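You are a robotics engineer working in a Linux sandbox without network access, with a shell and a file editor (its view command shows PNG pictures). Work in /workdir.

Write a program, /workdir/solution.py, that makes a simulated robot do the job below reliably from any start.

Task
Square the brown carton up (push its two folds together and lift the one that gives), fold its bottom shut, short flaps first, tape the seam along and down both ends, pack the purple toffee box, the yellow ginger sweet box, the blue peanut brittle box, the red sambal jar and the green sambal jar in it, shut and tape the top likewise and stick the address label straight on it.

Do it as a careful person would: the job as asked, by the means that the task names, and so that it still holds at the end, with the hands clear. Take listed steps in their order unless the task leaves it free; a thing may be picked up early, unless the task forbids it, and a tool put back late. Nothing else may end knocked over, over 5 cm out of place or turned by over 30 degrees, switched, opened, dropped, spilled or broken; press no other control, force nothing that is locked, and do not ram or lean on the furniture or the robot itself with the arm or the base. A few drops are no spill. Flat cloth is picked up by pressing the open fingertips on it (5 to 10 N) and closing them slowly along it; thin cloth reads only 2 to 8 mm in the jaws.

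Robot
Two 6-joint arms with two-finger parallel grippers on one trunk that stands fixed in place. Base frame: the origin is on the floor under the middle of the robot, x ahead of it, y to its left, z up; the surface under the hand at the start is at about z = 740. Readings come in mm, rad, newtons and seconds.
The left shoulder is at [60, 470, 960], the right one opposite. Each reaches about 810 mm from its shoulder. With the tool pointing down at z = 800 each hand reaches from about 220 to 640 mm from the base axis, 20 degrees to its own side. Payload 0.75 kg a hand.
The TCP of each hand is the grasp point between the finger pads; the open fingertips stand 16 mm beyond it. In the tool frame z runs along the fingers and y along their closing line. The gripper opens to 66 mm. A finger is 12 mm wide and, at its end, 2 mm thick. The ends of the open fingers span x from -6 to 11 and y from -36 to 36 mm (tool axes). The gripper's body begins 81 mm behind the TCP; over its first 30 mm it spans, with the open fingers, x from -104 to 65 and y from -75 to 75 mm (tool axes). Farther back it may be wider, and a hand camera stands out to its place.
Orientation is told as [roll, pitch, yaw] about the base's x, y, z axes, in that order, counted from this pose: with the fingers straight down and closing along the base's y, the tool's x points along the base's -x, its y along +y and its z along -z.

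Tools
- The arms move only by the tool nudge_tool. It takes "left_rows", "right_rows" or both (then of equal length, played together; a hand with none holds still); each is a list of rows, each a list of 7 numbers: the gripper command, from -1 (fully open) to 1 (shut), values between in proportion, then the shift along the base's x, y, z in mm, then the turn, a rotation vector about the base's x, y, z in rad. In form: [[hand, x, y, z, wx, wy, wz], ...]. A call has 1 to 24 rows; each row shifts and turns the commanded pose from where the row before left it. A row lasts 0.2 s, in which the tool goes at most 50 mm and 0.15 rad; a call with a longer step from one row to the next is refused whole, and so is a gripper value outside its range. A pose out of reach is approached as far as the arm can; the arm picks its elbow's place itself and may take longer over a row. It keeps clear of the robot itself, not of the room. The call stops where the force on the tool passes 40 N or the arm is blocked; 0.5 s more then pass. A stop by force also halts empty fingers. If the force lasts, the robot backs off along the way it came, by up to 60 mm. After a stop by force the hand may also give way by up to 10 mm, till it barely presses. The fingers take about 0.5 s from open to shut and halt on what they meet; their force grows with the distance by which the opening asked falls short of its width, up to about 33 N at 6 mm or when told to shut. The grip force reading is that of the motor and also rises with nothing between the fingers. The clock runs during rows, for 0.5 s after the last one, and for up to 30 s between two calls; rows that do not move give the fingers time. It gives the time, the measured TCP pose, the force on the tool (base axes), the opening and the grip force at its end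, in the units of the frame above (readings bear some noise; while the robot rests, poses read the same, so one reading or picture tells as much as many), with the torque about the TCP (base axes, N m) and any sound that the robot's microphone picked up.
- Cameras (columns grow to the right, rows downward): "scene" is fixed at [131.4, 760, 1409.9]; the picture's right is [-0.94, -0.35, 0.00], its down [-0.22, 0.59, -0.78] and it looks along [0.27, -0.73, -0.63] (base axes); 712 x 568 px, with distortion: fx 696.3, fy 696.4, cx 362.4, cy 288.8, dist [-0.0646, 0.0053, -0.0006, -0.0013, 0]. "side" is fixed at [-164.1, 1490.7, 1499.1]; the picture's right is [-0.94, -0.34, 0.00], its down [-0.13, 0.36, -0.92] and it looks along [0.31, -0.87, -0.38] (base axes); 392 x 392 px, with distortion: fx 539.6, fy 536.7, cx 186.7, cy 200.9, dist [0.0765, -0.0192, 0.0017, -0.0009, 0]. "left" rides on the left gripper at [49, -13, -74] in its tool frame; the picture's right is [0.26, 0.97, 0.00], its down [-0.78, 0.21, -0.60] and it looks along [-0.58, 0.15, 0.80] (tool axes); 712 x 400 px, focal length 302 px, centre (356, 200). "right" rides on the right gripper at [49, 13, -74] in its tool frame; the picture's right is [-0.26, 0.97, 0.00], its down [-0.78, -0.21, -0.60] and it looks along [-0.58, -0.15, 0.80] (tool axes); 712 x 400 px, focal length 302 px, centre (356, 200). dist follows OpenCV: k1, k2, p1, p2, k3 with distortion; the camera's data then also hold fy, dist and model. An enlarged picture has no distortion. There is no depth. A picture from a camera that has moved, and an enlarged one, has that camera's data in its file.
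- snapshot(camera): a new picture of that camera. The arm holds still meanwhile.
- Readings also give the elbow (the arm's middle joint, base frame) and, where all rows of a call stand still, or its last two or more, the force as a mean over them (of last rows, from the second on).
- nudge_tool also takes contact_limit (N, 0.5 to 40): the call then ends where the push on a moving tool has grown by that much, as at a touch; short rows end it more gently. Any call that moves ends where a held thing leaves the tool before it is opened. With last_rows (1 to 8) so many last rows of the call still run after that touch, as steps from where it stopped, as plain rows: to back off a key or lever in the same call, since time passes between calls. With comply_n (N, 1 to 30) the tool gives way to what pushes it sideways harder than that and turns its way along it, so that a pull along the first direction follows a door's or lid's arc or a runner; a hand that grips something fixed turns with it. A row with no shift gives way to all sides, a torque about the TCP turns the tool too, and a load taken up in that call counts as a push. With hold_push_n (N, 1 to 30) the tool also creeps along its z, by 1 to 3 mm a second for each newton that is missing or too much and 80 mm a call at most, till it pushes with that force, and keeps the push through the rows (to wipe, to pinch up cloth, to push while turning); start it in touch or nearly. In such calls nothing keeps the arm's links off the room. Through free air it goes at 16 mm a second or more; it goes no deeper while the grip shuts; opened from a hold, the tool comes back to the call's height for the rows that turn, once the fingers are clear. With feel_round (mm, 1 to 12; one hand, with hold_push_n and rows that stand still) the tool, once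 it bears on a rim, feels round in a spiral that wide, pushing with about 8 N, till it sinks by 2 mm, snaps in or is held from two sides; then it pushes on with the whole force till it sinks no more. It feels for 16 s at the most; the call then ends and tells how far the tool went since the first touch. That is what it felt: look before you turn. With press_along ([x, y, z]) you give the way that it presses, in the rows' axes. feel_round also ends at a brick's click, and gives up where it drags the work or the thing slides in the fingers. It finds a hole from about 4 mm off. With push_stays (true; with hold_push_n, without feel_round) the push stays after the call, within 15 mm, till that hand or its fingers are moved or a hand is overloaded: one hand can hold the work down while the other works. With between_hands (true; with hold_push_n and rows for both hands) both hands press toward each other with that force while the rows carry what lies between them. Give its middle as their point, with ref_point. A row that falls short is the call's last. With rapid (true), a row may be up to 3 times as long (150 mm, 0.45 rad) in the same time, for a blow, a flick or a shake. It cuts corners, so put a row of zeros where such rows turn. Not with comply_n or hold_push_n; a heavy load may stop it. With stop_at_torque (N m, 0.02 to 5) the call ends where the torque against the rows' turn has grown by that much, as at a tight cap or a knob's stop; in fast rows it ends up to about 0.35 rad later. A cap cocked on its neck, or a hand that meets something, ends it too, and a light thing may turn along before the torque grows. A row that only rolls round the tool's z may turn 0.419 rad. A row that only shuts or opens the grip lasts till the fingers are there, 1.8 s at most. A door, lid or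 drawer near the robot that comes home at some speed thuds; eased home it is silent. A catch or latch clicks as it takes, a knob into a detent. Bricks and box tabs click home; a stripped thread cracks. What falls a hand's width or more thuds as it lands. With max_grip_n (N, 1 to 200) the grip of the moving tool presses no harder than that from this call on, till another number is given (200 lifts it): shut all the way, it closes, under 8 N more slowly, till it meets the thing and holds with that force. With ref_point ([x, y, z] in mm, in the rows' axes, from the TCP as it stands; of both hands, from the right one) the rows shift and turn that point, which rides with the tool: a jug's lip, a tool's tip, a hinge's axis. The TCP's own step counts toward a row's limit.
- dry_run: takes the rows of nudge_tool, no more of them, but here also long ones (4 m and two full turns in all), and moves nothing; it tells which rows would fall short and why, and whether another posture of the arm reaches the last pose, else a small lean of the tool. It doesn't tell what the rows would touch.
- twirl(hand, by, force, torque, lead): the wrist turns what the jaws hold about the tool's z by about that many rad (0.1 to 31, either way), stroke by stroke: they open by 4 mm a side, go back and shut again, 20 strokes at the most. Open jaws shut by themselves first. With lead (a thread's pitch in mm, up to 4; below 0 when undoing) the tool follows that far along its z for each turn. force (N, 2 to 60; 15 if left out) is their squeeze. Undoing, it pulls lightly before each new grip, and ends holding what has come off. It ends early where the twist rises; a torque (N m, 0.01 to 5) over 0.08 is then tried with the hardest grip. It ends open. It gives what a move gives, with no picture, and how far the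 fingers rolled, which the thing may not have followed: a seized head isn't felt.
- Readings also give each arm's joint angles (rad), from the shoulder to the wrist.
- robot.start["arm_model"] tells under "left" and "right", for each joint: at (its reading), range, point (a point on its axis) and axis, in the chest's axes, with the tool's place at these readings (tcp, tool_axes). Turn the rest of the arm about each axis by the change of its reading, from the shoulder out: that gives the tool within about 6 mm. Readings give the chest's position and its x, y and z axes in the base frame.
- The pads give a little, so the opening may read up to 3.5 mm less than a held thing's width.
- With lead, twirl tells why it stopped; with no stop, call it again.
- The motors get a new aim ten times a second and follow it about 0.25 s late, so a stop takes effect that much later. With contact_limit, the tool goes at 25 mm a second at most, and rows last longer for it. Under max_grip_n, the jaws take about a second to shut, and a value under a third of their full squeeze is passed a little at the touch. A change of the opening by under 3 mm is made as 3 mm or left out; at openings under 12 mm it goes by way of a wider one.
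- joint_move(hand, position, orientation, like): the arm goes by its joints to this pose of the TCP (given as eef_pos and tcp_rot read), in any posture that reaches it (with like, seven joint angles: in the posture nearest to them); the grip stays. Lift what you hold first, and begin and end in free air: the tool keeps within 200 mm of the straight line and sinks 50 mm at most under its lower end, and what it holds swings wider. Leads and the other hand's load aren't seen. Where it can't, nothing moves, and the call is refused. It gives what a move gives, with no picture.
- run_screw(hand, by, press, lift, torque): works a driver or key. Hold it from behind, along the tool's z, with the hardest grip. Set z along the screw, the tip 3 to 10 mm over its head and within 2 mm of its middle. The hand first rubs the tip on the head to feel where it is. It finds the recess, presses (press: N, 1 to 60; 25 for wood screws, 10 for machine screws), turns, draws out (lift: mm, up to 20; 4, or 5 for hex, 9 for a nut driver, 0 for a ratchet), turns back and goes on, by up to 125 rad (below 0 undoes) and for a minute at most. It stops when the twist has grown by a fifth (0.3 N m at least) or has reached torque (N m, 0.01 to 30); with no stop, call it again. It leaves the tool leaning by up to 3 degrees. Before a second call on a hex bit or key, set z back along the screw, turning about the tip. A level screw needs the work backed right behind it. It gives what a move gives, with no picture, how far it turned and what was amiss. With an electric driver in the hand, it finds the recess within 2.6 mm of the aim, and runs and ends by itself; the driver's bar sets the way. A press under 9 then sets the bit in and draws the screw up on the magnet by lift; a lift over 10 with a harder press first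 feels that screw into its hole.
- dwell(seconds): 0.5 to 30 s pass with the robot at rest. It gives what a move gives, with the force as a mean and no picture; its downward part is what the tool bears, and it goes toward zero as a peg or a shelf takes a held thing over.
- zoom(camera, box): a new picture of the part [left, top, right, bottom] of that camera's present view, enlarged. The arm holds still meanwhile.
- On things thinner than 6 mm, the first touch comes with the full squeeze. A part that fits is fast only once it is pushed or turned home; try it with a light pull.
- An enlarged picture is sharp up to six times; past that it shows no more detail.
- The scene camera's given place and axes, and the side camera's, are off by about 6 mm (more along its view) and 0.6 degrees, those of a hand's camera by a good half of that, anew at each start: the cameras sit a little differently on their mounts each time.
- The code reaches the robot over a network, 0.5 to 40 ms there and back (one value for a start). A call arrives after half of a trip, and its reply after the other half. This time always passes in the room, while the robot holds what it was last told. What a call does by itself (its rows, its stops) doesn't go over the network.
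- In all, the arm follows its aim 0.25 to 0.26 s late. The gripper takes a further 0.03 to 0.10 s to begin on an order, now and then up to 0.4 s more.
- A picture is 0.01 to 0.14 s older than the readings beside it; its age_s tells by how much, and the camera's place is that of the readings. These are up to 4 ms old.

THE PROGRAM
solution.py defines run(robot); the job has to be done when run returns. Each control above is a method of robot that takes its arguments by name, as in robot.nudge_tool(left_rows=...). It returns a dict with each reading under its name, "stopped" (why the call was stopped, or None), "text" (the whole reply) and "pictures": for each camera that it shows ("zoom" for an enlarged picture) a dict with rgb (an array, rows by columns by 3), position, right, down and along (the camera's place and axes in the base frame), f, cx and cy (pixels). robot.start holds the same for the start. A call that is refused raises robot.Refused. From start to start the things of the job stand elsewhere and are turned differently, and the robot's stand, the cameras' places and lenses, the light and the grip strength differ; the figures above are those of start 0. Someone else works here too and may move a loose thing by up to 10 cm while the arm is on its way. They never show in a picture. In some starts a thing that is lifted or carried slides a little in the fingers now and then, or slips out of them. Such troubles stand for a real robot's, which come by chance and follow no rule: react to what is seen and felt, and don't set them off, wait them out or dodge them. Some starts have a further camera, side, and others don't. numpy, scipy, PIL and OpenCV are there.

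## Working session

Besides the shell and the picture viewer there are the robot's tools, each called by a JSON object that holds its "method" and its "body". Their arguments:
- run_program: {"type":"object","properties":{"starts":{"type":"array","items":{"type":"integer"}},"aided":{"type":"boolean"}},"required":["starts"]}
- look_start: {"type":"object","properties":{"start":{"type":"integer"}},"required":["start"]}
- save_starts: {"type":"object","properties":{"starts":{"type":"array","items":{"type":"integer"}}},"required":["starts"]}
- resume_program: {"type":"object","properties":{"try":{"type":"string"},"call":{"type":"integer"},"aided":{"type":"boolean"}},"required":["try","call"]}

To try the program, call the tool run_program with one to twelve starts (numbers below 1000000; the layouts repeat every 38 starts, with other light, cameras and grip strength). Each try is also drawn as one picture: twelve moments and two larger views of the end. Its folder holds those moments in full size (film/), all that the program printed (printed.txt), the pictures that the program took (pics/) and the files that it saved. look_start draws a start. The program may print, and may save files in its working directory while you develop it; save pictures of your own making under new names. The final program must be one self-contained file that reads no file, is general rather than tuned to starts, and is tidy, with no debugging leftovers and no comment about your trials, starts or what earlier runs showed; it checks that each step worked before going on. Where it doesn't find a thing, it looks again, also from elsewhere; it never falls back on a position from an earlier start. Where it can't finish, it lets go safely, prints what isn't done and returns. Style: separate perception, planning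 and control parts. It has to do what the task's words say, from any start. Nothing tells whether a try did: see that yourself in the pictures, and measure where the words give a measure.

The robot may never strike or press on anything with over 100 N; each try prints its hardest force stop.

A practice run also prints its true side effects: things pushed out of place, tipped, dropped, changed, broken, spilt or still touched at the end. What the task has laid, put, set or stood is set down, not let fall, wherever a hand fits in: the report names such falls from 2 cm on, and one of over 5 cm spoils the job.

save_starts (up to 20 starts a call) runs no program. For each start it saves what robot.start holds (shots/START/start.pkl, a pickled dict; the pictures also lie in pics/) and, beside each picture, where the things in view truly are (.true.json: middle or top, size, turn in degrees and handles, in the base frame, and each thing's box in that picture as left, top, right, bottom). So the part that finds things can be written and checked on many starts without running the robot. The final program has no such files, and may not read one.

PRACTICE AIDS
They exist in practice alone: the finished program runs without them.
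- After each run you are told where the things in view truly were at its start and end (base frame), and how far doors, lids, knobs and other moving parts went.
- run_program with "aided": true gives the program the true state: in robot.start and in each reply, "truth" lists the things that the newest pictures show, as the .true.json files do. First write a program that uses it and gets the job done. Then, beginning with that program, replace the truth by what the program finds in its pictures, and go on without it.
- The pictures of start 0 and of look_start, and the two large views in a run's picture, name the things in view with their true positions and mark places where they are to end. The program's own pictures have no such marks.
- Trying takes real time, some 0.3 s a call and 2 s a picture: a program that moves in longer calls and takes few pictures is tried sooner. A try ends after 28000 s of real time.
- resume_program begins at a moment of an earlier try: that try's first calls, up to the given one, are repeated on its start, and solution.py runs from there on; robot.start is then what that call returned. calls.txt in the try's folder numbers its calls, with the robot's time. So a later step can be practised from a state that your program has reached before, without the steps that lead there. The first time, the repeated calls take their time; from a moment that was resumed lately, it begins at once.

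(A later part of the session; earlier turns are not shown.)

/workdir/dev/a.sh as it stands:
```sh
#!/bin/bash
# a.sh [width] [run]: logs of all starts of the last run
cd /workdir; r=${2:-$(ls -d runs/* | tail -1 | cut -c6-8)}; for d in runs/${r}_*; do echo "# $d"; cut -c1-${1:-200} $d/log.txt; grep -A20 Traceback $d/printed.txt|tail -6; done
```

{"method": "resume_program", "body": {"try": "063_start33", "call": 125, "aided": true}}

```text
start 33: the program ran to its end; ended at 203 s after 21 calls; force stops 0; side effects: none; picture: runs/065_start33/film.png
truly, at the start (base frame, mm): brown carton middle [412.0, -54.0, 742.0], turned -108.0 degrees; purple toffee box middle [352.0, 207.0, 756.0], turned 121.0 degrees; brown carton inside top [369.0, -40.0, 828.0], turned -108.0 degrees; yellow ginger sweet box middle [506.0, 371.0, 755.0], turned 27.0 degrees; blue peanut brittle box middle [582.0, 159.0, 757.0], turned -83.0 degrees; red sambal jar middle [488.0, 243.0, 770.0], turned -102.0 degrees; green sambal jar middle [340.0, 359.0, 770.0], turned 7.0 degrees; address label middle [664.0, -318.0, 815.0], turned -76.0 degrees; brown carton front bottom flap middle [322.0, -25.0, 742.0], turned to 0.0 degrees (shut 90.0, open 0.0); brown carton left bottom flap middle [337.0, 7.0, 749.0], turned to 0.0 degrees (shut 90.0, open 0.0); brown carton left wall middle [422.0, -20.0, 749.0], turned to 2.0 degrees (shut 90.0, open 0.0); brown carton back bottom flap middle [271.0, -187.0, 752.0], turned to 0.0 degrees (shut 90.0, open 0.0); brown carton back wall middle [360.0, -216.0, 752.0], turned to 178.0 degrees (shut 90.0, open 0.0); brown carton right bottom flap middle [264.0, -222.0, 745.0], turned to -0.0 degrees (shut 90.0, open 0.0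); brown carton front top flap middle [501.0, -82.0, 742.0], turned to 0.0 degrees (shut 90.0, open 0.0); brown carton left top flap middle [508.0, -47.0, 749.0], turned to 0.0 degrees (shut 90.0, open 0.0)
truly, at the end (base frame, mm): brown carton middle [390.0, 103.0, 742.0], turned -90.0 degrees; purple toffee box middle [330.0, 508.0, 756.0], turned -178.0 degrees; brown carton inside top [346.0, 103.0, 828.0], turned -90.0 degrees; yellow ginger sweet box middle [506.0, 371.0, 755.0], turned 27.0 degrees; blue peanut brittle box middle [556.0, 494.0, 757.0], turned -90.0 degrees; red sambal jar middle [452.0, 463.0, 770.0], turned -125.0 degrees; green sambal jar middle [345.0, 403.0, 770.0], turned -15.0 degrees; address label middle [664.0, -318.0, 815.0], turned -76.0 degrees; brown carton back wall middle [392.0, -67.0, 752.0], turned to 178.0 degrees (shut 90.0, open 0.0); brown carton left wall middle [390.0, 138.0, 749.0], turned to 2.0 degrees (shut 90.0, open 0.0); brown carton back bottom flap middle [298.0, -68.0, 752.0], turned to 0.0 degrees (shut 90.0, open 0.0); brown carton back top flap middle [485.0, -66.0, 752.0], turned to 0.0 degrees (shut 90.0, open 0.0); brown carton left top flap middle [480.0, 139.0, 749.0], turned to 0.0 degrees (shut 90.0, open 0.0); brown carton left bottom flap middle [300.0, 137.0, 749.0], turned to 0.0 degrees (shut 90.0, open 0.0); brown carton front top flap middle [484.0, 104.0, 742.0], turned to 0.0 degrees (shut 90.0, open 0.0); brown carton front bottom flap middle [296.0, 102.0, 742.0], turned to 0.0 degrees (shut 90.0, open 0.0)
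truly, parts that move: brown carton front bottom flap turns from 90 (shut) to 0 (open) degrees: 0 at the start, 0 to 0 on the way, 0 at the end; brown carton left bottom flap turns from 90 (shut) to 0 (open) degrees: 0 at the start, 0 to 0 on the way, 0 at the end; brown carton left wall turns from 90 (shut) to 0 (open) degrees: 2 at the start, 2 to 2 on the way, 2 at the end; brown carton back bottom flap turns from 90 (shut) to 0 (open) degrees: 0 at the start, 0 to 0 on the way, 0 at the end; brown carton back wall turns from 90 (shut) to 0 (open) degrees: 178 at the start, 178 to 178 on the way, 178 at the end; brown carton right bottom flap turns from 90 (shut) to 0 (open) degrees: -0 at the start, -0 to -0 on the way, 0 at the end; brown carton front top flap turns from 90 (shut) to 0 (open) degrees: 0 at the start, 0 to 0 on the way, 0 at the end; brown carton left top flap turns from 90 (shut) to 0 (open) degrees: 0 at the start, 0 to 0 on the way, 0 at the end
```

```bash
cd /workdir; dev/a.sh
```

```text
# runs/065_start33
h 0 R [ 394 -214  750] [-0.   0.4  1.6] [ 0  0 -2] L [391 225 740] [-10  10  15] th2 t0 [389  96 742] -89.0
h 1 R [ 394 -208  753] [-0.   0.1 -0.7] [-1  0 -1] L [391 225 740] [-8 10 15] th2 t0 [389  96 742] -89.0
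h 2 R [ 395 -203  755] [-1.6  0.2 -2.5] [-1 -1  0] L [391 225 740] [-9 10 15] th2 t0 [389  96 742] -89.0
h 3 R [ 394 -197  754] [ 0.2 -0.  -1.8] [-2 -1  1] L [391 225 740] [-8 10 14] th2 t0 [389  96 742] -89.0
h 4 R [ 395 -192  753] [-1.8  1.  -0.7] [-2 -1  2] L [391 225 740] [-9  9 15] th2 t1 [389  98 743] -89.0
h 5 R [ 394 -186  752] [0.  0.3 0.1] [-2 -2  1] L [391 225 741] [-8 10 14] th2 t1 [389  98 743] -89.0
h 6 R [ 393 -180  751] [ 0.4 -0.4  1. ] [-2 -1  1] L [391 225 741] [-9 10 15] th2 t1 [389  99 744] -89.0
h 7 R [ 395 -175  753] [-1.5  0.3 -1.4] [-2 -2  1] L [391 225 741] [-8 10 15] th2 t0 [389  99 743] -89.0
h 8 R [ 393 -169  753] [ 0.8 -0.8 -1. ] [-2 -2  2] L [391 225 741] [-8 11 14] th2 t1 [389 100 743] -89.0
h 9 R [ 394 -163  752] [-0.3 -0.4 -0.4] [-2 -2  0] L [392 225 740] [-10  11  15] th2 t1 [389 100 744] -89.0
h 10 R [ 393 -158  752] [ 0.7 -0.4 -0.1] [-2 -2  1] L [392 225 740] [-8 10 13] th2 t1 [389 100 744] -89.0
h 11 R [ 394 -154  751] [-0.4  0.8  0.8] [-2 -3  2] L [392 225 740] [-9 10 14] th2 t1 [389 101 745] -89.0
p 6 R [ 385 -135  755] [  8.1 -17.5  -3.4] [0 0 0] L [393 224 740] [-9 11 14] th2 t0 [390 103 742] -90.0
Traceback (most recent call last):
  File "/workdir/dev/wrap.py", line 73, in main
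    getattr(job,name)();save(job,name);print(f'== {name} call {p.n} sim {p.t:.0f} real {time.time()-t0:.0f}',tcarton())
    ~~~~~~~~~~~~~~~~~^^
  File "/workdir/dev/sol.py", line 1224, in square_up
    outcome = self.open_blank(height)
  File "/workdir/dev/sol.py", line 1266, in open_blank
    raise Trouble('rode')
sol.Trouble: rode

== fail 145
T[390, 103, 742] -90/0 w2,2~ B 0 0 0~ 0 T 0 0 0~ 0
```

```bash
cd /workdir; ls; wc -l src/*.py dev/*.py; cat dev/build.sh; cat dev/a.sh; cat src/10_geometry.py
```

```text
dev
pics
runs
shots
solution.py
src
start0
   185 src/10_geometry.py
   193 src/20_perception.py
   181 src/22_models.py
    89 src/24_carton.py
   178 src/30_planning.py
   225 src/40_control.py
   254 src/50_job.py
    34 dev/ba.py
    31 dev/ba2.py
    43 dev/ba3.py
    14 dev/cat.py
    16 dev/fitf.py
    14 dev/fitk.py
    45 dev/gun.py
    26 dev/lay.py
   287 dev/lib.py
    61 dev/mksurvey.py
    22 dev/mkwatch.py
     9 dev/mont.py
  1305 dev/sol.py
    69 dev/steps.py
    14 dev/t1.py
    14 dev/t2.py
    20 dev/t3.py
    13 dev/tab.py
    78 dev/wrap.py
  3420 total
#!/bin/bash
cd /workdir; cat src/[0-9]*.py > dev/sol.py; python3 -c "import ast;ast.parse(open('dev/sol.py').read())"
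#!/bin/bash
# a.sh [width] [run]: logs of all starts of the last run
cd /workdir; r=${2:-$(ls -d runs/* | tail -1 | cut -c6-8)}; for d in runs/${r}_*; do echo "# $d"; cut -c1-${1:-200} $d/log.txt; grep -A20 Traceback $d/printed.txt|tail -6; done
"""Set up a carton, pack it, tape it and label it with two arms.

The file has five parts: geometry and kinematics, perception, planning, control and the job itself.
Lengths are in mm, angles in rad and forces in N. A pose is a pair (position, rotation matrix).
"""
import itertools

import cv2
import numpy as np
from scipy.optimize import minimize
from scipy.spatial import cKDTree
from scipy.spatial.transform import Rotation

# ======================================================================================================
# Geometry and kinematics
# ======================================================================================================

DEG = np.pi / 180
X, Y, Z = np.eye(3)
TABLE = 740.0
SIDES = ("left", "right")


class Trouble(Exception):
    """A step did not work out."""


def vec(*values):
    return np.array(values, float)


def norm(v):
    return float(np.linalg.norm(v))


def unit(v):
    return np.asarray(v, float) / np.linalg.norm(v)


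def flat(v):
    return vec(v[0], v[1], 0)


def at_height(p, z):
    return vec(p[0], p[1], z)


def cross(a, b):
    return np.array([a[1] * b[2] - a[2] * b[1], a[2] * b[0] - a[0] * b[2], a[0] * b[1] - a[1] * b[0]])


def wrap(angle, period=2 * np.pi):
    return (angle + period / 2) % period - period / 2


def rot(v):
    """The matrix of a rotation vector."""
    return cv2.Rodrigues(np.asarray(v, float))[0]


def rotvec(matrix):
    return Rotation.from_matrix(matrix).as_rotvec()


def rot_y(a):
    c, s = np.cos(a), np.sin(a)
    return np.array([[c, 0, s], [0, 1, 0], [-s, 0, c]])


def rot_z(a):
    c, s = np.cos(a), np.sin(a)
    return np.array([[c, -s, 0], [s, c, 0], [0, 0, 1]])


def heading(yaw):
    return vec(np.cos(yaw), np.sin(yaw), 0)


def mix(a, b, angle):
    """The direction that is turned by the angle from a toward b."""
    return a * np.cos(angle) + b * np.sin(angle)


def frame(z, y=None, x=None):
    """Axes with the given z, and with y or x as near as can be to the one given."""
    z = unit(z)
    if y is None:
        y = cross(z, x)
    y = unit(y - z * (y @ z))
    return np.column_stack([cross(y, z), y, z])


def blend(a, b, t):
    """The pose that lies the share t of the way from a to b."""
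    return a[0] + (b[0] - a[0]) * t, rot(rotvec(b[1] @ a[1].T) * t) @ a[1]


def shifted(pose, by):
    return pose[0] + by, pose[1]


def turned(pose, matrix, about):
    return about + matrix @ (pose[0] - about), matrix @ pose[1]


def placed(point, axes, local):
    """The pose with these axes that has its own point `local` at `point`."""
    return point - axes @ local, axes


def box_corners(size):
    return np.array(list(itertools.product((-0.5, 0.5), repeat=3))) * size


UPPER_ARM, FOREARM, WRIST, ELBOW_OFFSET = 305.9, 300.0, 199.8, 0.1965
JOINT_LOW = vec(-3.0, -1.76, 0.42, -3.0, -1.78, -3.0)
JOINT_HIGH = vec(3.0, 1.17, 3.03, 3.0, 2.14, 3.0)
TIP = vec(2.5, 0, 16)


class Kinematics:
    """One arm. Joint angles are as they are read; `zero` is what the true angles have beyond that."""

    def __init__(self, side):
        self.sign = 1 if side == "right" else -1
        self.shoulder = vec(60, -470 * self.sign, 960)
        self.zero = np.zeros(6)

    def chain(self, q):
        """TCP, tool axes, elbow, wrist and the six joint axes at the true angles q."""
        base = rot_z(self.sign * q[0])
        elbow = self.shoulder + (base @ rot_y(q[1] + ELBOW_OFFSET))[:, 2] * UPPER_ARM
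        fore = base @ rot_y(q[1] + q[2])
        wrist = elbow + fore[:, 2] * FOREARM
        rolled = fore @ rot_z(self.sign * q[3])
        tool = rolled @ rot_y(q[4]) @ rot_z(self.sign * q[5])
        axes = [Z * self.sign, base[:, 1], base[:, 1], fore[:, 2] * self.sign, rolled[:, 1], tool[:, 2] * self.sign]
        return wrist + tool[:, 2] * WRIST, tool, elbow, wrist, axes

    def pose(self, q):
        return self.chain(q + self.zero)[:2]

    def read_pose(self, q):
        """The pose that the robot itself reckons from these angles."""
        return self.chain(q)[:2]

    def solutions(self, pose):
        """The joint angles for a pose, with the wrist bent forward and backward; none if out of reach."""
        reach = pose[0] - pose[1][:, 2] * WRIST - self.shoulder
        d, r = norm(reach), np.hypot(*reach[:2])
        if not 30 < d < UPPER_ARM + FOREARM - 0.1:
            return []
        turn = np.arctan2(reach[1], reach[0])
        upper = np.arctan2(r, reach[2]) - np.arccos((UPPER_ARM ** 2 + d * d - FOREARM ** 2) / (2 * UPPER_ARM * d))
        fore = np.arctan2(r - UPPER_ARM * np.sin(upper), reach[2] - UPPER_ARM * np.cos(upper))
        fore = upper + (fore - upper) % (2 * np.pi)
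        m = (rot_z(turn) @ rot_y(fore)).T @ pose[1]
        return [vec(self.sign * turn, upper - ELBOW_OFFSET, fore - upper + ELBOW_OFFSET,
                    self.sign * np.arctan2(b * m[1, 2], b * m[0, 2]), b * np.arccos(np.clip(m[2, 2], -1, 1)),
                    self.sign * np.arctan2(b * m[2, 1], -b * m[2, 0])) - self.zero for b in (1, -1)]

    def nearest(self, start, pose, point=TIP):
        """Angles near `start` that bring the tool's `point` to where the pose has it, and the axes nearly."""
        q, goal = start.copy(), pose[0] + pose[1] @ point
        for _ in range(30):
            p, tool, elbow, wrist, axes = self.chain(q + self.zero)
            p = p + tool @ point
            pivots = (self.shoulder, self.shoulder, elbow, wrist, wrist, wrist)
            jacobian = np.array([np.r_[cross(a, p - o), 150 * a] for a, o in zip(axes, pivots)]).T
            miss = np.r_[goal - p, 150 * rotvec(pose[1] @ tool.T)]
            pull, normal = jacobian.T @ miss + 50 * (start - q), jacobian.T @ jacobian + 50 * np.eye(6)
            step = np.linalg.solve(normal, pull)
            held = (q <= JOINT_LOW) & (step < 0) | (q >= JOINT_HIGH) & (step > 0)
            if held.any():
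                step = np.linalg.solve(normal + np.diag(held * 1e10), pull)
            q = np.clip(q + step * min(1, 0.3 / (np.abs(step).max() + 1e-9)), JOINT_LOW, JOINT_HIGH)
            if np.abs(step).max() < 2e-4:
                break
        return q


def joint_margin(q):
    return float(np.minimum(q - JOINT_LOW, JOINT_HIGH - q).min())
```

```bash
cd /workdir; cat src/40_control.py
```

```text
# ======================================================================================================
# Control
# ======================================================================================================

STIFFNESS = vec(62, 215, 190, 27, 60, 8) * 1000
FRICTION = vec(0.24, 0.28, 0.38, 0.2, 0.1, 0.22) * DEG
OVERTRAVEL = vec(0.04, 0.04, 0.13, 0.04, 0.04, 0.04)


class Arm(Kinematics):
    """An arm with its readings and with what it has been told. `point` is the spot of the tool that is steered."""

    def __init__(self, side):
        super().__init__(side)
        self.side, self.point = side, TIP
        self.q = self.sent = self.goal = self.last = None
        self.bias, self.sense = np.zeros(6), np.zeros(6)
        self.depth = self.effort = 0.0
        self.grip = -1.0
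        self.width = self.squeeze = 0.0
        self.force = np.zeros(3)
        self.load = np.zeros((0, 4))

    def read(self, reply):
        self.q = np.delete(np.array(reply[self.side + "_joint angles"], float), 2)
        self.width, self.squeeze = reply[self.side + "_grip_width"], reply[self.side + "_finger_force"]
        self.force = np.array(reply[self.side + "_contact_force"], float)

    def forget_aim(self):
        self.sent, self.goal, self.last = self.q.copy(), self.q.copy(), self.q.copy()
        self.bias, self.depth, self.effort = np.zeros(6), 0.0, 0.0

    def open_to(self, gap):
        self.grip = float(np.clip(1 - gap / 33, -1, 1))

    @property
    def now(self):
        return self.pose(self.q)

    @property
    def aim(self):
        return self.pose(self.goal)

    @property
    def where(self):
        p, axes = self.now
        return p + axes @ self.point

    @property
    def miss(self):
        """From where the steered point is to where it should be."""
        p, axes = self.aim
        return p + axes @ self.point - self.where

    def command(self, q, force=np.zeros(3)):
        """The angles to ask for so that the soft joints come to q, against their friction and a force to exert."""
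        p, tool, elbow, wrist, axes = self.chain(q)
        self.sense = np.clip(self.sense + (q + self.bias - self.last) / (0.35 * DEG), -1, 1)
        self.last = q + self.bias
        sag = vec(-0.08, 0.8 - norm(flat((p + wrist) / 2 - self.shoulder)) / 250, -0.4, 0.2, 0, -0.15) * DEG
        torques = [cross(axis, p + tool @ self.point - pivot) @ force
                   for axis, pivot in zip(axes, (self.shoulder, self.shoulder, elbow, wrist, wrist, wrist))]
        asked = self.last + sag + self.sense * FRICTION + torques / STIFFNESS
        return np.clip(asked, JOINT_LOW - OVERTRAVEL, JOINT_HIGH + 0.04)

    def correct(self, push=None):
        """Learns from the last move. Along a push the aim follows the tool, and the force is corrected instead."""
        goal, miss = self.goal, self.miss
        if push is not None:
            along, newtons = push
            self.depth = float(np.clip(-miss @ along, -40, 40))
            self.effort = float(np.clip(self.effort + 0.4 * (newtons + self.force @ along), -8, 5))
            goal = self.nearest(goal, shifted(self.aim, along * self.depth), self.point)
        elif self.force @ unit(miss + 1e-9) < -22:
            return
        self.bias = np.clip(self.bias + 0.7 * (goal - self.q), -0.1, 0.1)


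class Rig:
    """Both arms. The joints are soft, so every call ends with a correction for the next one."""

    def __init__(self, robot):
        self.robot = robot
        self.left, self.right = self.arms = [Arm(side) for side in SIDES]
        self.heard = ""
        self.take(robot.start)
        for arm in self.arms:
            arm.forget_aim()
        for side in SIDES:
            self.take(robot.joint_move(hand=side, position=list(robot.start[side + "_eef_pos"]),
                                       orientation=list(robot.start[side + "_tcp_rot"])))

    def other(self, arm):
        return self.right if arm is self.left else self.left

    def take(self, reply):
        for arm in self.arms:
            arm.read(reply)
        self.heard += "".join(line for line in reply["text"].split("\n") if line.startswith("heard"))

    def wait(self, seconds):
        self.take(self.robot.dwell(seconds=seconds))

    def play(self, ways, pace, **options):
        """Takes the arms through their joint waypoints together, at `pace` mm a row at most."""
        steps = {arm: [arm.sent] for arm in ways}
        for goals in zip(*ways.values()):
            count = max(self._row_count(arm, steps[arm][-1], q, pace) for arm, q in zip(ways, goals))
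            for arm, q in zip(ways, goals):
                steps[arm] += list(np.linspace(steps[arm][-1], q, count + 1)[1:])
        for first in range(0, len(next(iter(steps.values()))) - 1, 24):
            rows = {}
            for arm in ways:
                poses = [arm.read_pose(q) for q in steps[arm][first:first + 25]]
                rows[arm.side + "_rows"] = [[arm.grip, *map(float, b[0] - a[0]), *map(float, rotvec(b[1] @ a[1].T))]
                                            for a, b in zip(poses, poses[1:])]
                arm.sent = steps[arm][first:first + 25][-1]
            reply = self.robot.nudge_tool(**rows, **options)
            self.take(reply)
            if reply["stopped"]:
                for arm in ways:
                    arm.forget_aim()
                raise Trouble("an arm was stopped: " + str(reply["stopped"]))

    @staticmethod
    def _row_count(arm, a, b, pace):
        poses = [arm.read_pose(q) for q in np.linspace(a, b, 9)]
        need = max(max(norm(n[0] - p[0]) / pace, norm(rotvec(n[1] @ p[1].T)) / min(0.14, pace / 200))
                   for p, n in zip(poses, poses[1:]))
        return max(1, int(np.ceil(8 * need)), int(np.ceil(np.abs(a - b).max() / 0.2)))

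    def swing(self, ways, pace=46):
        """Moves through free air by joint waypoints."""
        for arm, way in ways.items():
            arm.bias, arm.depth, arm.effort, arm.goal = arm.bias * (0, 0.4, 0.4, 0, 0, 0), 0.0, 0.0, way[-1]
        self.play({arm: [arm.command(q) for q in way] for arm, way in ways.items()}, pace)
        for arm in ways:
            arm.correct()

    def follow(self, paths, pace=25, push=None, brace=None):
        """Moves the tools through poses.

        `push` maps an arm to a direction and the force to keep along it, `brace` to a force that it will have to exert.
        """
        push, brace, ways = push or {}, brace or {}, {arm: [] for arm in paths}
        for arm, poses in paths.items():
            along, newtons = push.get(arm, (np.zeros(3), 0.0))
            if arm not in push:
                arm.depth = arm.effort = 0.0
            for pose in poses:
                arm.goal = arm.nearest(arm.goal, pose, arm.point)
                deeper = arm.nearest(arm.goal, shifted(pose, along * arm.depth), arm.point)
                ways[arm].append(arm.command(deeper, along * (newtons + arm.effort) + brace.get(arm, 0)))
        self.play(ways, pace)
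        for arm in paths:
            arm.correct(push.get(arm))

    def line(self, goals, pace=25, push=None, brace=None):
        """Moves the tools straight to their poses."""
        count = max(max(norm(pose[0] - arm.aim[0]) / 40, norm(rotvec(pose[1] @ arm.aim[1].T)) / 0.25)
                    for arm, pose in goals.items())
        shares = np.linspace(0, 1, int(count) + 2)[1:]
        self.follow({arm: [blend(arm.aim, pose, t) for t in shares] for arm, pose in goals.items()}, pace, push, brace)

    def settle(self, *arms, within=2.0, tries=4):
        """Corrects until the tools are where they should be."""
        for _ in range(tries):
            off = [arm for arm in arms if norm(arm.miss) > within or np.abs(arm.goal - arm.q).max() > within / 60]
            if not off:
                return
            self.follow({arm: [arm.aim] for arm in off})

    def press(self, push, tries=4):
        """Pushes the tools on from where they should be until they bear on something."""
        for _ in range(tries):
            before = {arm: arm.depth for arm in push}
            self.follow({arm: [arm.aim] for arm in push}, push=push)
            if all(abs(arm.depth - before[arm]) < 1.5 for arm in push):
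                return

    def set_fingers(self, gaps, newtons=200):
        """Opens or shuts fingers while the tools stand still."""
        for arm, gap in gaps.items():
            arm.open_to(gap)
        self.play({arm: [arm.sent] * (2 if newtons == 200 else 5) for arm in gaps}, 25, max_grip_n=newtons)

    def go(self, arm, q, obstacles, wanted=35.0):
        """Takes an arm round the obstacles and the other arm to these joint angles."""
        other = self.other(arm)
        self.swing({arm: plan_route(arm, np.asarray(q, float), obstacles, arm_balls(other, other.q), wanted)})


class Eyes:
    """The cameras, with what is known of their errors."""

    def __init__(self, rig):
        self.rig, self.errors, self.gains = rig, {}, {}

    def look(self, source):
        arm = dict(zip(SIDES, self.rig.arms)).get(source)
        view = View(self.rig.robot.snapshot(camera=source)["pictures"][source], source, arm, self.gains.get(source, 1.0))
        if self.errors:
            view.place, view.axes = view.corrected(self.errors[source], arm)
        return view

    def look_all(self):
        return [self.look(source) for source in ("scene",) + SIDES]

    def calibrate(self, views):
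        """Learns the errors of cameras and joints from the views and corrects these; returns points seen in them."""
        arms = dict(zip(SIDES, self.rig.arms))
        self.gains = {source: white_balance([v for v in views if v.source == source]) for source in ("scene",) + SIDES}
        for view in views:
            view.colours = sort_colours(view.rgb * self.gains[view.source])
        calibration = Calibration(views, arms)
        if calibration.agree.sum() < 200:
            raise Trouble("the pictures have too little in common to calibrate the arms")
        self.errors = calibration.errors
        for view in views:
            view.place, view.axes = view.corrected(self.errors[view.source], arms.get(view.source))
        for side, arm in arms.items():
            arm.zero = self.errors[side][6:]
        return calibration.points
```

```bash
cd /workdir; cat src/50_job.py; cat dev/wrap.py
```

```text
# ======================================================================================================
# The job
# ======================================================================================================

SURVEY = {
    "left": [(0.43, 0.65, 1.09, 0.42, 1.88, -0.8), (0.24, 0.58, 1.38, 0.85, 1.26, -1.88),
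             (0.37, -0.12, 2.52, 1.39, 0.67, -2.5), (0.28, 0.44, 1.28, -0.42, 1.88, -1.8),
             (-0.39, 0.96, 0.56, 0.21, 1.84, -1.31), (-0.2, 0.06, 1.66, -0.09, 1.92, -0.56),
             (0.52, 0.78, 0.75, 0.38, 1.66, 1.66), (0.43, 0.77, 0.84, 0.93, 1.58, 1.64),
             (0.0, -0.9, 2.45, 0.07, 0.91, 2.57), (-0.07, -0.55, 2.46, 0.75, 0.51, 2.19),
             (0.39, -0.23, 2.13, 0.57, 0.56, 2.75), (0.06, 0.39, 1.3, 0.02, 1.09, 2.82)],
    "right": [(0.2, 0.13, 1.73, 0.06, 1.49, 0.39), (0.12, -0.08, 1.97, 0.56, 1.02, 0.96),
              (0.03, -0.85, 2.76, 0.71, 0.55, 2.04), (0.48, 0.68, 1.35, 1.06, 1.67, 1.21),
              (-0.44, 0.03, 1.95, 0.97, 1.19, 0.71), (-1.15, -0.11, 2.55, 0.98, 1.14, 1.01),
              (0.3, 0.31, 1.86, 0.87, 1.42, -0.21), (0.38, 0.65, 0.92, 0.62, 1.62, -0.51),
              (0.37, 0.7, 0.9, 0.41, 1.63, -0.8), (0.27, 0.93, 0.77, 0.59, 1.83, -2.13),
              (0.32, 0.39, 1.35, -0.65, 1.81, -1.86), (-0.46, 0.28, 2.0, 1.13, 0.97, -1.9)]}
UNSEEN = [Block((760, 55, 800), (300, 480, 200)), Block((800, 55, 900), (260, 480, 240)),
          Block((500, 0, 770), (700, 1500, 100))]
WATCH = {"left": (0.15, -0.25, 1.49, -0.07, 1.25, -1.32), "right": (-0.22, -0.22, 1.68, 0.11, 1.77, -0.85)}
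BLANK_PLACE, BLANK_YAW = vec(395, 15, TABLE), -np.pi / 2
WORK_ZONES = [Block((390, 0, TABLE), (400, 560, 400)), Block((395, 280, TABLE), (150, 130, 400))]
GOODS_GRIP = 14


class Job:
    def __init__(self, robot):
        self.rig = Rig(robot)
        self.eyes = Eyes(self.rig)
        self.left, self.right = self.rig.arms
        self.place = Workplace()

    def watch(self, *arms):
        """Takes the arms aside, with their cameras on the work."""
        for arm in arms or self.rig.arms:
            if joint_distance(arm.q, vec(*WATCH[arm.side])) > 0.1:
                arm.open_to(66)
                self.rig.go(arm, WATCH[arm.side], self.place.obstacles())

    def survey(self):
        """Looks over the table, calibrates the arms and finds everything."""
        rig, place, views = self.rig, self.place, []
        for arm in rig.arms:
            arm.open_to(66)
            rig.go(arm, SURVEY[arm.side][0], [TABLE_BLOCK] + STAND + UNSEEN)
        for k in range(len(SURVEY["left"])):
            rig.swing({arm: [vec(*SURVEY[arm.side][k])] for arm in rig.arms})
            rig.wait(0.5)
            views += [self.eyes.look(side) for side in SIDES + ("scene",) * (k % 4 == 2)]
        points = self.eyes.calibrate(views)
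        place.low, place.high = find_table(views)
        missing = place.find(views, place.things)
        if missing:
            raise Trouble("not found: " + ", ".join(thing.name for thing in missing))
        place.note_clutter(points)

    def find_again(self, thing, arm):
        """Looks for a thing that is not where it was, from higher up and then all over the table."""
        self.watch(arm)
        views = self.eyes.look_all()
        if thing.locate(views):
            return
        for q in SURVEY[arm.side]:
            if arm_clearance(arm, vec(*q), self.place.obstacles()) > 30:
                self.rig.go(arm, q, self.place.obstacles())
                views.append(self.eyes.look(arm.side))
        thing.level = TABLE
        if self.place.find(views, [thing]):
            raise Trouble("the " + thing.name + " was lost")

    def pick(self, thing, arm, leans):
        """Lifts a piece of goods; returns its pose in the tool's frame as (place, axes)."""
        rig = self.rig
        for _ in range(5):
            arm.open_to(66)
            around = self.place.obstacles(thing, self.place.blank)[1:]
            (above, at), _, q = best_way(arm, grasp_ways(thing, leans), around)
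            rig.go(arm, q, self.place.obstacles(), 20)
            rig.settle(arm, within=4, tries=1)
            before = thing.place
            if not thing.locate([self.eyes.look(arm.side)]):
                self.find_again(thing, arm)
            if norm(thing.place - before) > 15 or norm(arm.aim[0] - above[0]) > 15:
                continue
            at = min((way[1][1] for way in grasp_ways(thing, leans)), key=lambda pose: norm(pose[1] - at[1]))
            rig.line({arm: shifted(at, Z * 45)})
            rig.settle(arm, within=2.5, tries=2)
            rig.line({arm: at}, 15)
            rig.settle(arm, within=3, tries=1)
            rig.set_fingers({arm: 0}, GOODS_GRIP)
            p, axes = arm.now
            held = abs(arm.width - thing.size[1] + 1) < 4.5
            if not held:
                rig.set_fingers({arm: 66})
            rig.line({arm: shifted(at, Z * 84)})
            if held:
                local = axes.T @ (thing.place - p) * (1, 0, 1), axes.T @ rot_z(np.arctan2(-axes[0, 1], axes[1, 1]))
                spread = np.linspace(-1, 1, 3)[:, None] * (thing.size[0] - thing.size[1]) / 2 * local[1][:, 0]
                arm.load = np.c_[local[0] + local[1][:, 2] * thing.size[2] / 2 + spread, [thing.size[1] * 0.6] * 3]
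                return local
        raise Trouble("the " + thing.name + " could not be picked up")

    def carry(self, thing, arm, places, level=TABLE):
        """Picks up a piece of goods and sets it down at the first of the places that suits."""
        rig = self.rig
        origin, axes = self.pick(thing, arm, [(lean * DEG, abs(lean) / 80) for lean in (0, -15, 15, -30, 30, -42, 42)])
        ways = [(cost, [shifted(pose, Z * 84), pose], (point, yaw)) for cost, point, yaw in places[:25] for turn in (0, np.pi)
                for pose in [placed(at_height(point, level), rot_z(yaw + turn) @ axes.T, origin)]]
        (_, at), (point, yaw), q = best_way(arm, ways, self.place.obstacles(thing, self.place.blank)[1:], tolerance=0.02)
        rig.go(arm, q, self.place.obstacles(thing), 12)
        rig.line({arm: shifted(at, Z * 20)})
        rig.line({arm: at}, 10)
        rig.settle(arm, within=3, tries=1)
        rig.set_fingers({arm: 66})
        arm.load = arm.load[:0]
        thing.place, thing.yaw, thing.level = at_height(point, level), yaw, level
        rig.line({arm: shifted(at, Z * 84)}, 35)

    def clear_room(self):
        """Sets aside the goods that lie where the carton is worked on."""
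        place, left = self.place, self.left
        for _ in range(12):
            todo = [thing for thing in place.goods if in_the_way(thing, WORK_ZONES) < -2 or thing.level > TABLE]
            if not todo:
                return
            thing = max(todo, key=lambda t: (t.level, min(in_the_way(t, [o.block()]) for o in place.goods if o is not t) > 25, t.place[1]))
            places = parking_places(thing, place, left.shoulder, WORK_ZONES)
            if norm(flat(thing.place - left.shoulder)) < 700:
                self.watch(self.right)
                self.carry(thing, left, places)
            else:
                self.watch(left)
                shared = vec(place.blank.place[0], 10, TABLE)
                self.carry(thing, self.right, [(0, shared, -np.pi / 4)], TABLE + 13)
        raise Trouble("the goods could not be set aside")

    def place_blank(self):
        """Drags the flat carton, with the fingertips of both hands, to where it can be squared up."""
        rig, blank = self.rig, self.place.blank
        for _ in range(4):
            self.watch()
            if not blank.locate(self.eyes.look_all()):
                self.find_again(blank, self.right)
            start, yaw = blank.place, BLANK_YAW + wrap(blank.yaw - BLANK_YAW, np.pi)
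            if norm(start - BLANK_PLACE) < 20 and abs(yaw - BLANK_YAW) < 5 * DEG:
                return
            track = [(start + (BLANK_PLACE - start) * t, yaw + (BLANK_YAW - yaw) * t ** 2) for t in np.linspace(0, 1, 7)]
            paths = {}
            for arm in rig.arms:
                spots = [centre + heading(angle) * 135 * arm.sign + Z * 12 for centre, angle in track]
                outward = np.arctan2(*(spots[3] - arm.shoulder)[1::-1])
                ways = [(abs(lean - 20) / 60, [placed(p, leaning(outward + np.pi, -lean * DEG), TIP) for p in [spots[0] + Z * 85] + spots], None)
                        for lean in (20, 30, 40, 50)]
                (_, *paths[arm]), _, q = best_way(arm, ways)
                arm.open_to(0)
                rig.go(arm, q, self.place.obstacles(), 20)
            rig.line({arm: shifted(paths[arm][0], Z * 8) for arm in rig.arms})
            push = {arm: (-Z, 9) for arm in rig.arms}
            rig.follow({arm: paths[arm][:1] for arm in rig.arms})
            rig.press(push)
            for part in (slice(1, 3), slice(3, 5), slice(5, 7), slice(6, 7)):
                rig.follow({arm: paths[arm][part] for arm in rig.arms}, 15, push)
            blank.place, blank.yaw = track[-1]
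            rig.line({arm: shifted(arm.aim, Z * 80) for arm in rig.arms})
        raise Trouble("the flat carton could not be put in place")

    def square_up(self):
        """Pushes the folds together, lifts the one that gives and bends the creases on until they rest square."""
        height = 11.3
        for _ in range(5):
            if _:
                self.place_blank()
            outcome = self.open_blank(height)
            if outcome == 0:
                break
            height += outcome
        else:
            raise Trouble("the flat carton would not open")

    def open_blank(self, height):
        rig, left, right, blank = self.rig, self.left, self.right, self.place.blank
        u = heading(BLANK_YAW + wrap(blank.yaw - BLANK_YAW, np.pi))
        v, gap = cross(Z, u), 40

        def stop(point, slope=52):
            return placed(point, frame(mix(u, -Z, slope * DEG), x=-v), left.point)

        def lifter(point, slope=68, lean=0):
            return placed(point, rot(u * lean * DEG) @ frame(mix(-u, -Z, slope * DEG), x=-v), right.point)

        left.point = vec(2.5, -2 * np.sign(stop(Z)[1][:, 1] @ u), 16)
        right.point = vec(2.5, gap / 2 * np.sign(lifter(Z)[1][:, 1] @ u), 16)
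        a, b = blank.place - u * 215, blank.place + u * 228
        left.open_to(0)
        right.open_to(gap)
        for arm, pose in ((left, stop(a + Z * 45)), (right, lifter(b + Z * 45))):
            rig.go(arm, best_way(arm, [(0, [pose], None)])[2], self.place.obstacles(), 12)
        rig.line({left: stop(a + Z * 8), right: lifter(b + Z * 8)})
        rig.follow({left: [stop(a - Z * 2)], right: [lifter(b - Z * 2)]})
        rig.press({left: (-Z, 6), right: (-Z, 6)})
        a, b = at_height(a, left.where[2]), at_height(b, right.where[2] + height - 0.7)
        down = {left: (-Z, 7)}
        left.depth = 0.0
        rig.follow({left: [stop(a)], right: [lifter(b + u * 6)]}, push=down)
        for k in range(12):
            b = b - u * 5.5
            rig.follow({right: [lifter(b)]})
            DEV.sq('h', k, right.miss)
            if k > 5 and right.miss @ -u > 3.5 and right.force @ u > 1:
                break
        for newtons in (6, 12, 18):
            rig.follow({left: [stop(a)], right: [lifter(b)]}, 5, {**down, right: (-u, newtons)}, {left: u * (newtons - 5)})
            DEV.sq('p', newtons, right.miss)
            if right.depth > 12:
                raise Trouble('rode')
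        span = norm(right.where - left.where)
        for lift, newtons in ((8, 18), (18, 18), (32, 15), (52, 12), (72, 10)):
            rig.follow({left: [stop(a)], right: [lifter(b + Z * lift)]}, 6, {**down, right: (-u, newtons)}, {left: u * (newtons - 5)})
            DEV.sq('l', lift, right.miss)
        print('span', span, norm(right.where - left.where))
        if norm(right.where - left.where) > span - 5:
            raise Trouble('tilt')
        right.depth = 0.0
        a, hinge = at_height(left.where, a[2]), at_height(a + u * (243 + left.miss @ -u), b[2] - 7)
        angle = np.arctan2(right.where[2] - hinge[2], (right.where - hinge) @ u)
        right.goal = right.nearest(right.goal, lifter(hinge + mix(u, Z, angle) * 170), right.point)
        before = angle / DEG
        for degrees in (36, 46, 56, 66, 76, 86, 96, 106, 116, 126, 136, 144, 144):
            arc = np.linspace(before, degrees, 3)[1:]
            before = degrees
            shifts = [u * np.interp(t, (30, 86), (0, 120)) for t in arc]
            paths = {right: [lifter(hinge + s + mix(u, Z, t * DEG) * 170, np.interp(t, (45, 90), (68, 91)), np.interp(t, (90, 140), (0, -18)))
                             for t, s in zip(arc, shifts)]}
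            push = {right: (-mix(u, Z, degrees * DEG), np.interp(degrees, (60, 90, 110, 144), (8, 13, 13, 5)))}
            brace = {right: mix(Z, -u, degrees * DEG) * 0.055 * degrees}
            if degrees < 100:
                paths[left] = [stop(a + s, np.interp(t, (40, 80), (52, 43))) for t, s in zip(arc, shifts)]
                push[left], brace[left] = (-Z, 4), u * 8
            rig.follow(paths, 10, push, brace)
            DEV.sq('a', degrees, right.miss)
            if degrees == 96:
                rig.line({left: shifted(left.aim, Z * 25 - u * 45)})
                rig.line({left: shifted(left.aim, Z * 100 - u * 110)}, 40)
        rig.wait(8)
        DEV.sq('w', 0, right.miss)
        rig.follow({right: [lifter(hinge + shifts[-1] + mix(u, Z, t * DEG) * r, 91, -18) for t, r in ((130, 175), (115, 180), (100, 188), (90, 200), (90, 260))]}, 12)
        DEV.sq('e', 0, right.miss)
        self.place.carton = Carton(at_height(hinge + shifts[-1] - u * HALF_LENGTH, TABLE + BOARD + HALF_WIDTH), np.column_stack([u, Z, -v]), np.pi / 2)
        left.point = right.point = TIP
        self.watch()
        self.place.carton = self.place.carton.fitted(self.eyes.look_all(), corner=True, reach=20)
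        return 0

    STEPS = ("survey", "clear_room", "place_blank", "square_up")
"""development wrapper: counts calls, keeps the truth, pickles the job after each step"""
import sys,pickle,time,traceback,glob
import sol
from sol import *
np.set_printoptions(precision=1,suppress=True,linewidth=170)
TRUTH={};FRESH=set()
class Proxy:
    def __init__(s,r,n=0): s._r=r;s.n=n;s.start=r.start;s.Refused=r.Refused;s.t=r.start.get('time',0);s.note(r.start)
    def note(s,o):
        if 'truth' in o:
            FRESH.clear()
            for t in o['truth']: TRUTH[t['name']]=t;FRESH.add(t['name'])
        s.t=o.get('time',s.t);return o
    def __getattr__(s,k):
        f=getattr(s._r,k)
        def g(**kw):
            s.n+=1;o=s.note(f(**kw))
            ex=[l for l in o['text'].split('\n') if 'reach' in l or 'short' in l or l.startswith('heard') and 'rip' not in l]
            if o.get('stopped') or ex: print(f'  [{s.n}]',o.get('stopped') or '',' / '.join(ex)[:200])
            return o
        return g
REC=[]
_take=Rig.take
def take(self,reply):
    _take(self,reply)
    for a in self.arms:
        if a.sent is not None: REC.append((a.side,a.sent.copy(),a.q.copy(),a.force.copy(),np.array(reply[a.side+'_wrist_torque'])))
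Rig.take=take
def save(job,name):
    pickle.dump(REC,open('rec.pkl','wb'))
    r=job.rig.robot;held=[o for o in vars(job).values() if getattr(o,'robot',None) is r]
    for o in held: o.robot=None
    pickle.dump((job,r.n,TRUTH),open(f'st_{name}.pkl','wb'))
    for o in held: o.robot=r
def load(spec):
    run,name=spec.split(':');return pickle.load(open(glob.glob(f'/workdir/runs/{run}*/st_{name}.pkl')[0],'rb'))
def tcarton():
    T=TRUTH;c=T.get('brown carton')
    if not c: return ''
    g=lambda n:(f"{T['brown carton '+n]['now']:.0f}" if 'brown carton '+n in T else '?')+('' if 'brown carton '+n in FRESH else '~')
    return f"T{[int(x) for x in c['centre']]} {c['yaw']:.0f}/{c['tilt']} w{g('left wall')},{g('right wall')} B "+' '.join(g(a+' bottom flap') for a in ('left','right','front','back'))+' T '+' '.join(g(a+' top flap') for a in ('left','right','front','back'))
def tthings(job):
    o=''
    for t in job.place.goods+[job.place.blank]:
        n=t.name if 'flat' not in t.name else 'brown carton';T=TRUTH.get(n)
        if T: o+=f" {n[:4]}{t.place[:2].round()}{(t.place-vec(*T['centre'])-(heading(T['yaw']*DEG)*85 if 'brown' in n else 0))[:2].round()}{'' if n in FRESH else '~'}"
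    return o.replace('.','')
def wall():
    w=[(TRUTH[n]['now'] if 'back' not in n else 180-TRUTH[n]['now']) for n in ('brown carton left wall','brown carton right wall','brown carton back wall') if n in FRESH]
    return w[0] if w else -1
def peek():
    sol.JOB.rig.robot.snapshot(camera='scene')
def sq(tag,val,miss):
    j=sol.JOB;I=lambda v:np.round(v).astype(int)
    if tag in 'lawe': peek()
    c=TRUTH['brown carton'];print(tag,val,'R',I(j.right.where),miss,I(j.right.force),'L',I(j.left.where),I(j.left.force),f"th{wall():.0f} t{c['tilt']}",I(c['centre']),c['yaw'])
def mcarton(c=None):
    c=c or sol.JOB.place.carton;I=lambda v:np.round(v).astype(int)
    return f'M{I(c.centre)} yaw{c.yaw/DEG:.0f} cor{c.corner/DEG:.0f} up{I(c.upper/DEG)} lo{I(c.lower/DEG)} sh{getattr(c,"share",0):.2f}'
def main(robot,resume=None,until=None,then=None,steps=None):
    sys.stdout=open('log.txt','w',buffering=1);t0=time.time();todo=list(Job.STEPS)
    if resume:
        job,n,T=load(resume);TRUTH.update(T);p=Proxy(robot,n)
        for o in vars(job).values():
            if hasattr(o,'robot'): o.robot=p
        name=resume.split(':')[1]
        if name in todo: todo=todo[todo.index(name)+1:]
    else: p=Proxy(robot);job=Job(p)
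    if steps is not None: todo=steps
    sol.DEV=sys.modules[__name__];sol.JOB=job
    try:
        for name in todo:
            getattr(job,name)();save(job,name);print(f'== {name} call {p.n} sim {p.t:.0f} real {time.time()-t0:.0f}',tcarton())
            if name==until: break
        if then: then(job);save(job,'then');print('== then',p.n)
    except Exception:
        print(traceback.format_exc()[-900:]);save(job,'fail');print('== fail',p.n)
        for c in ('scene',): p.snapshot(camera=c);print(tcarton())
```

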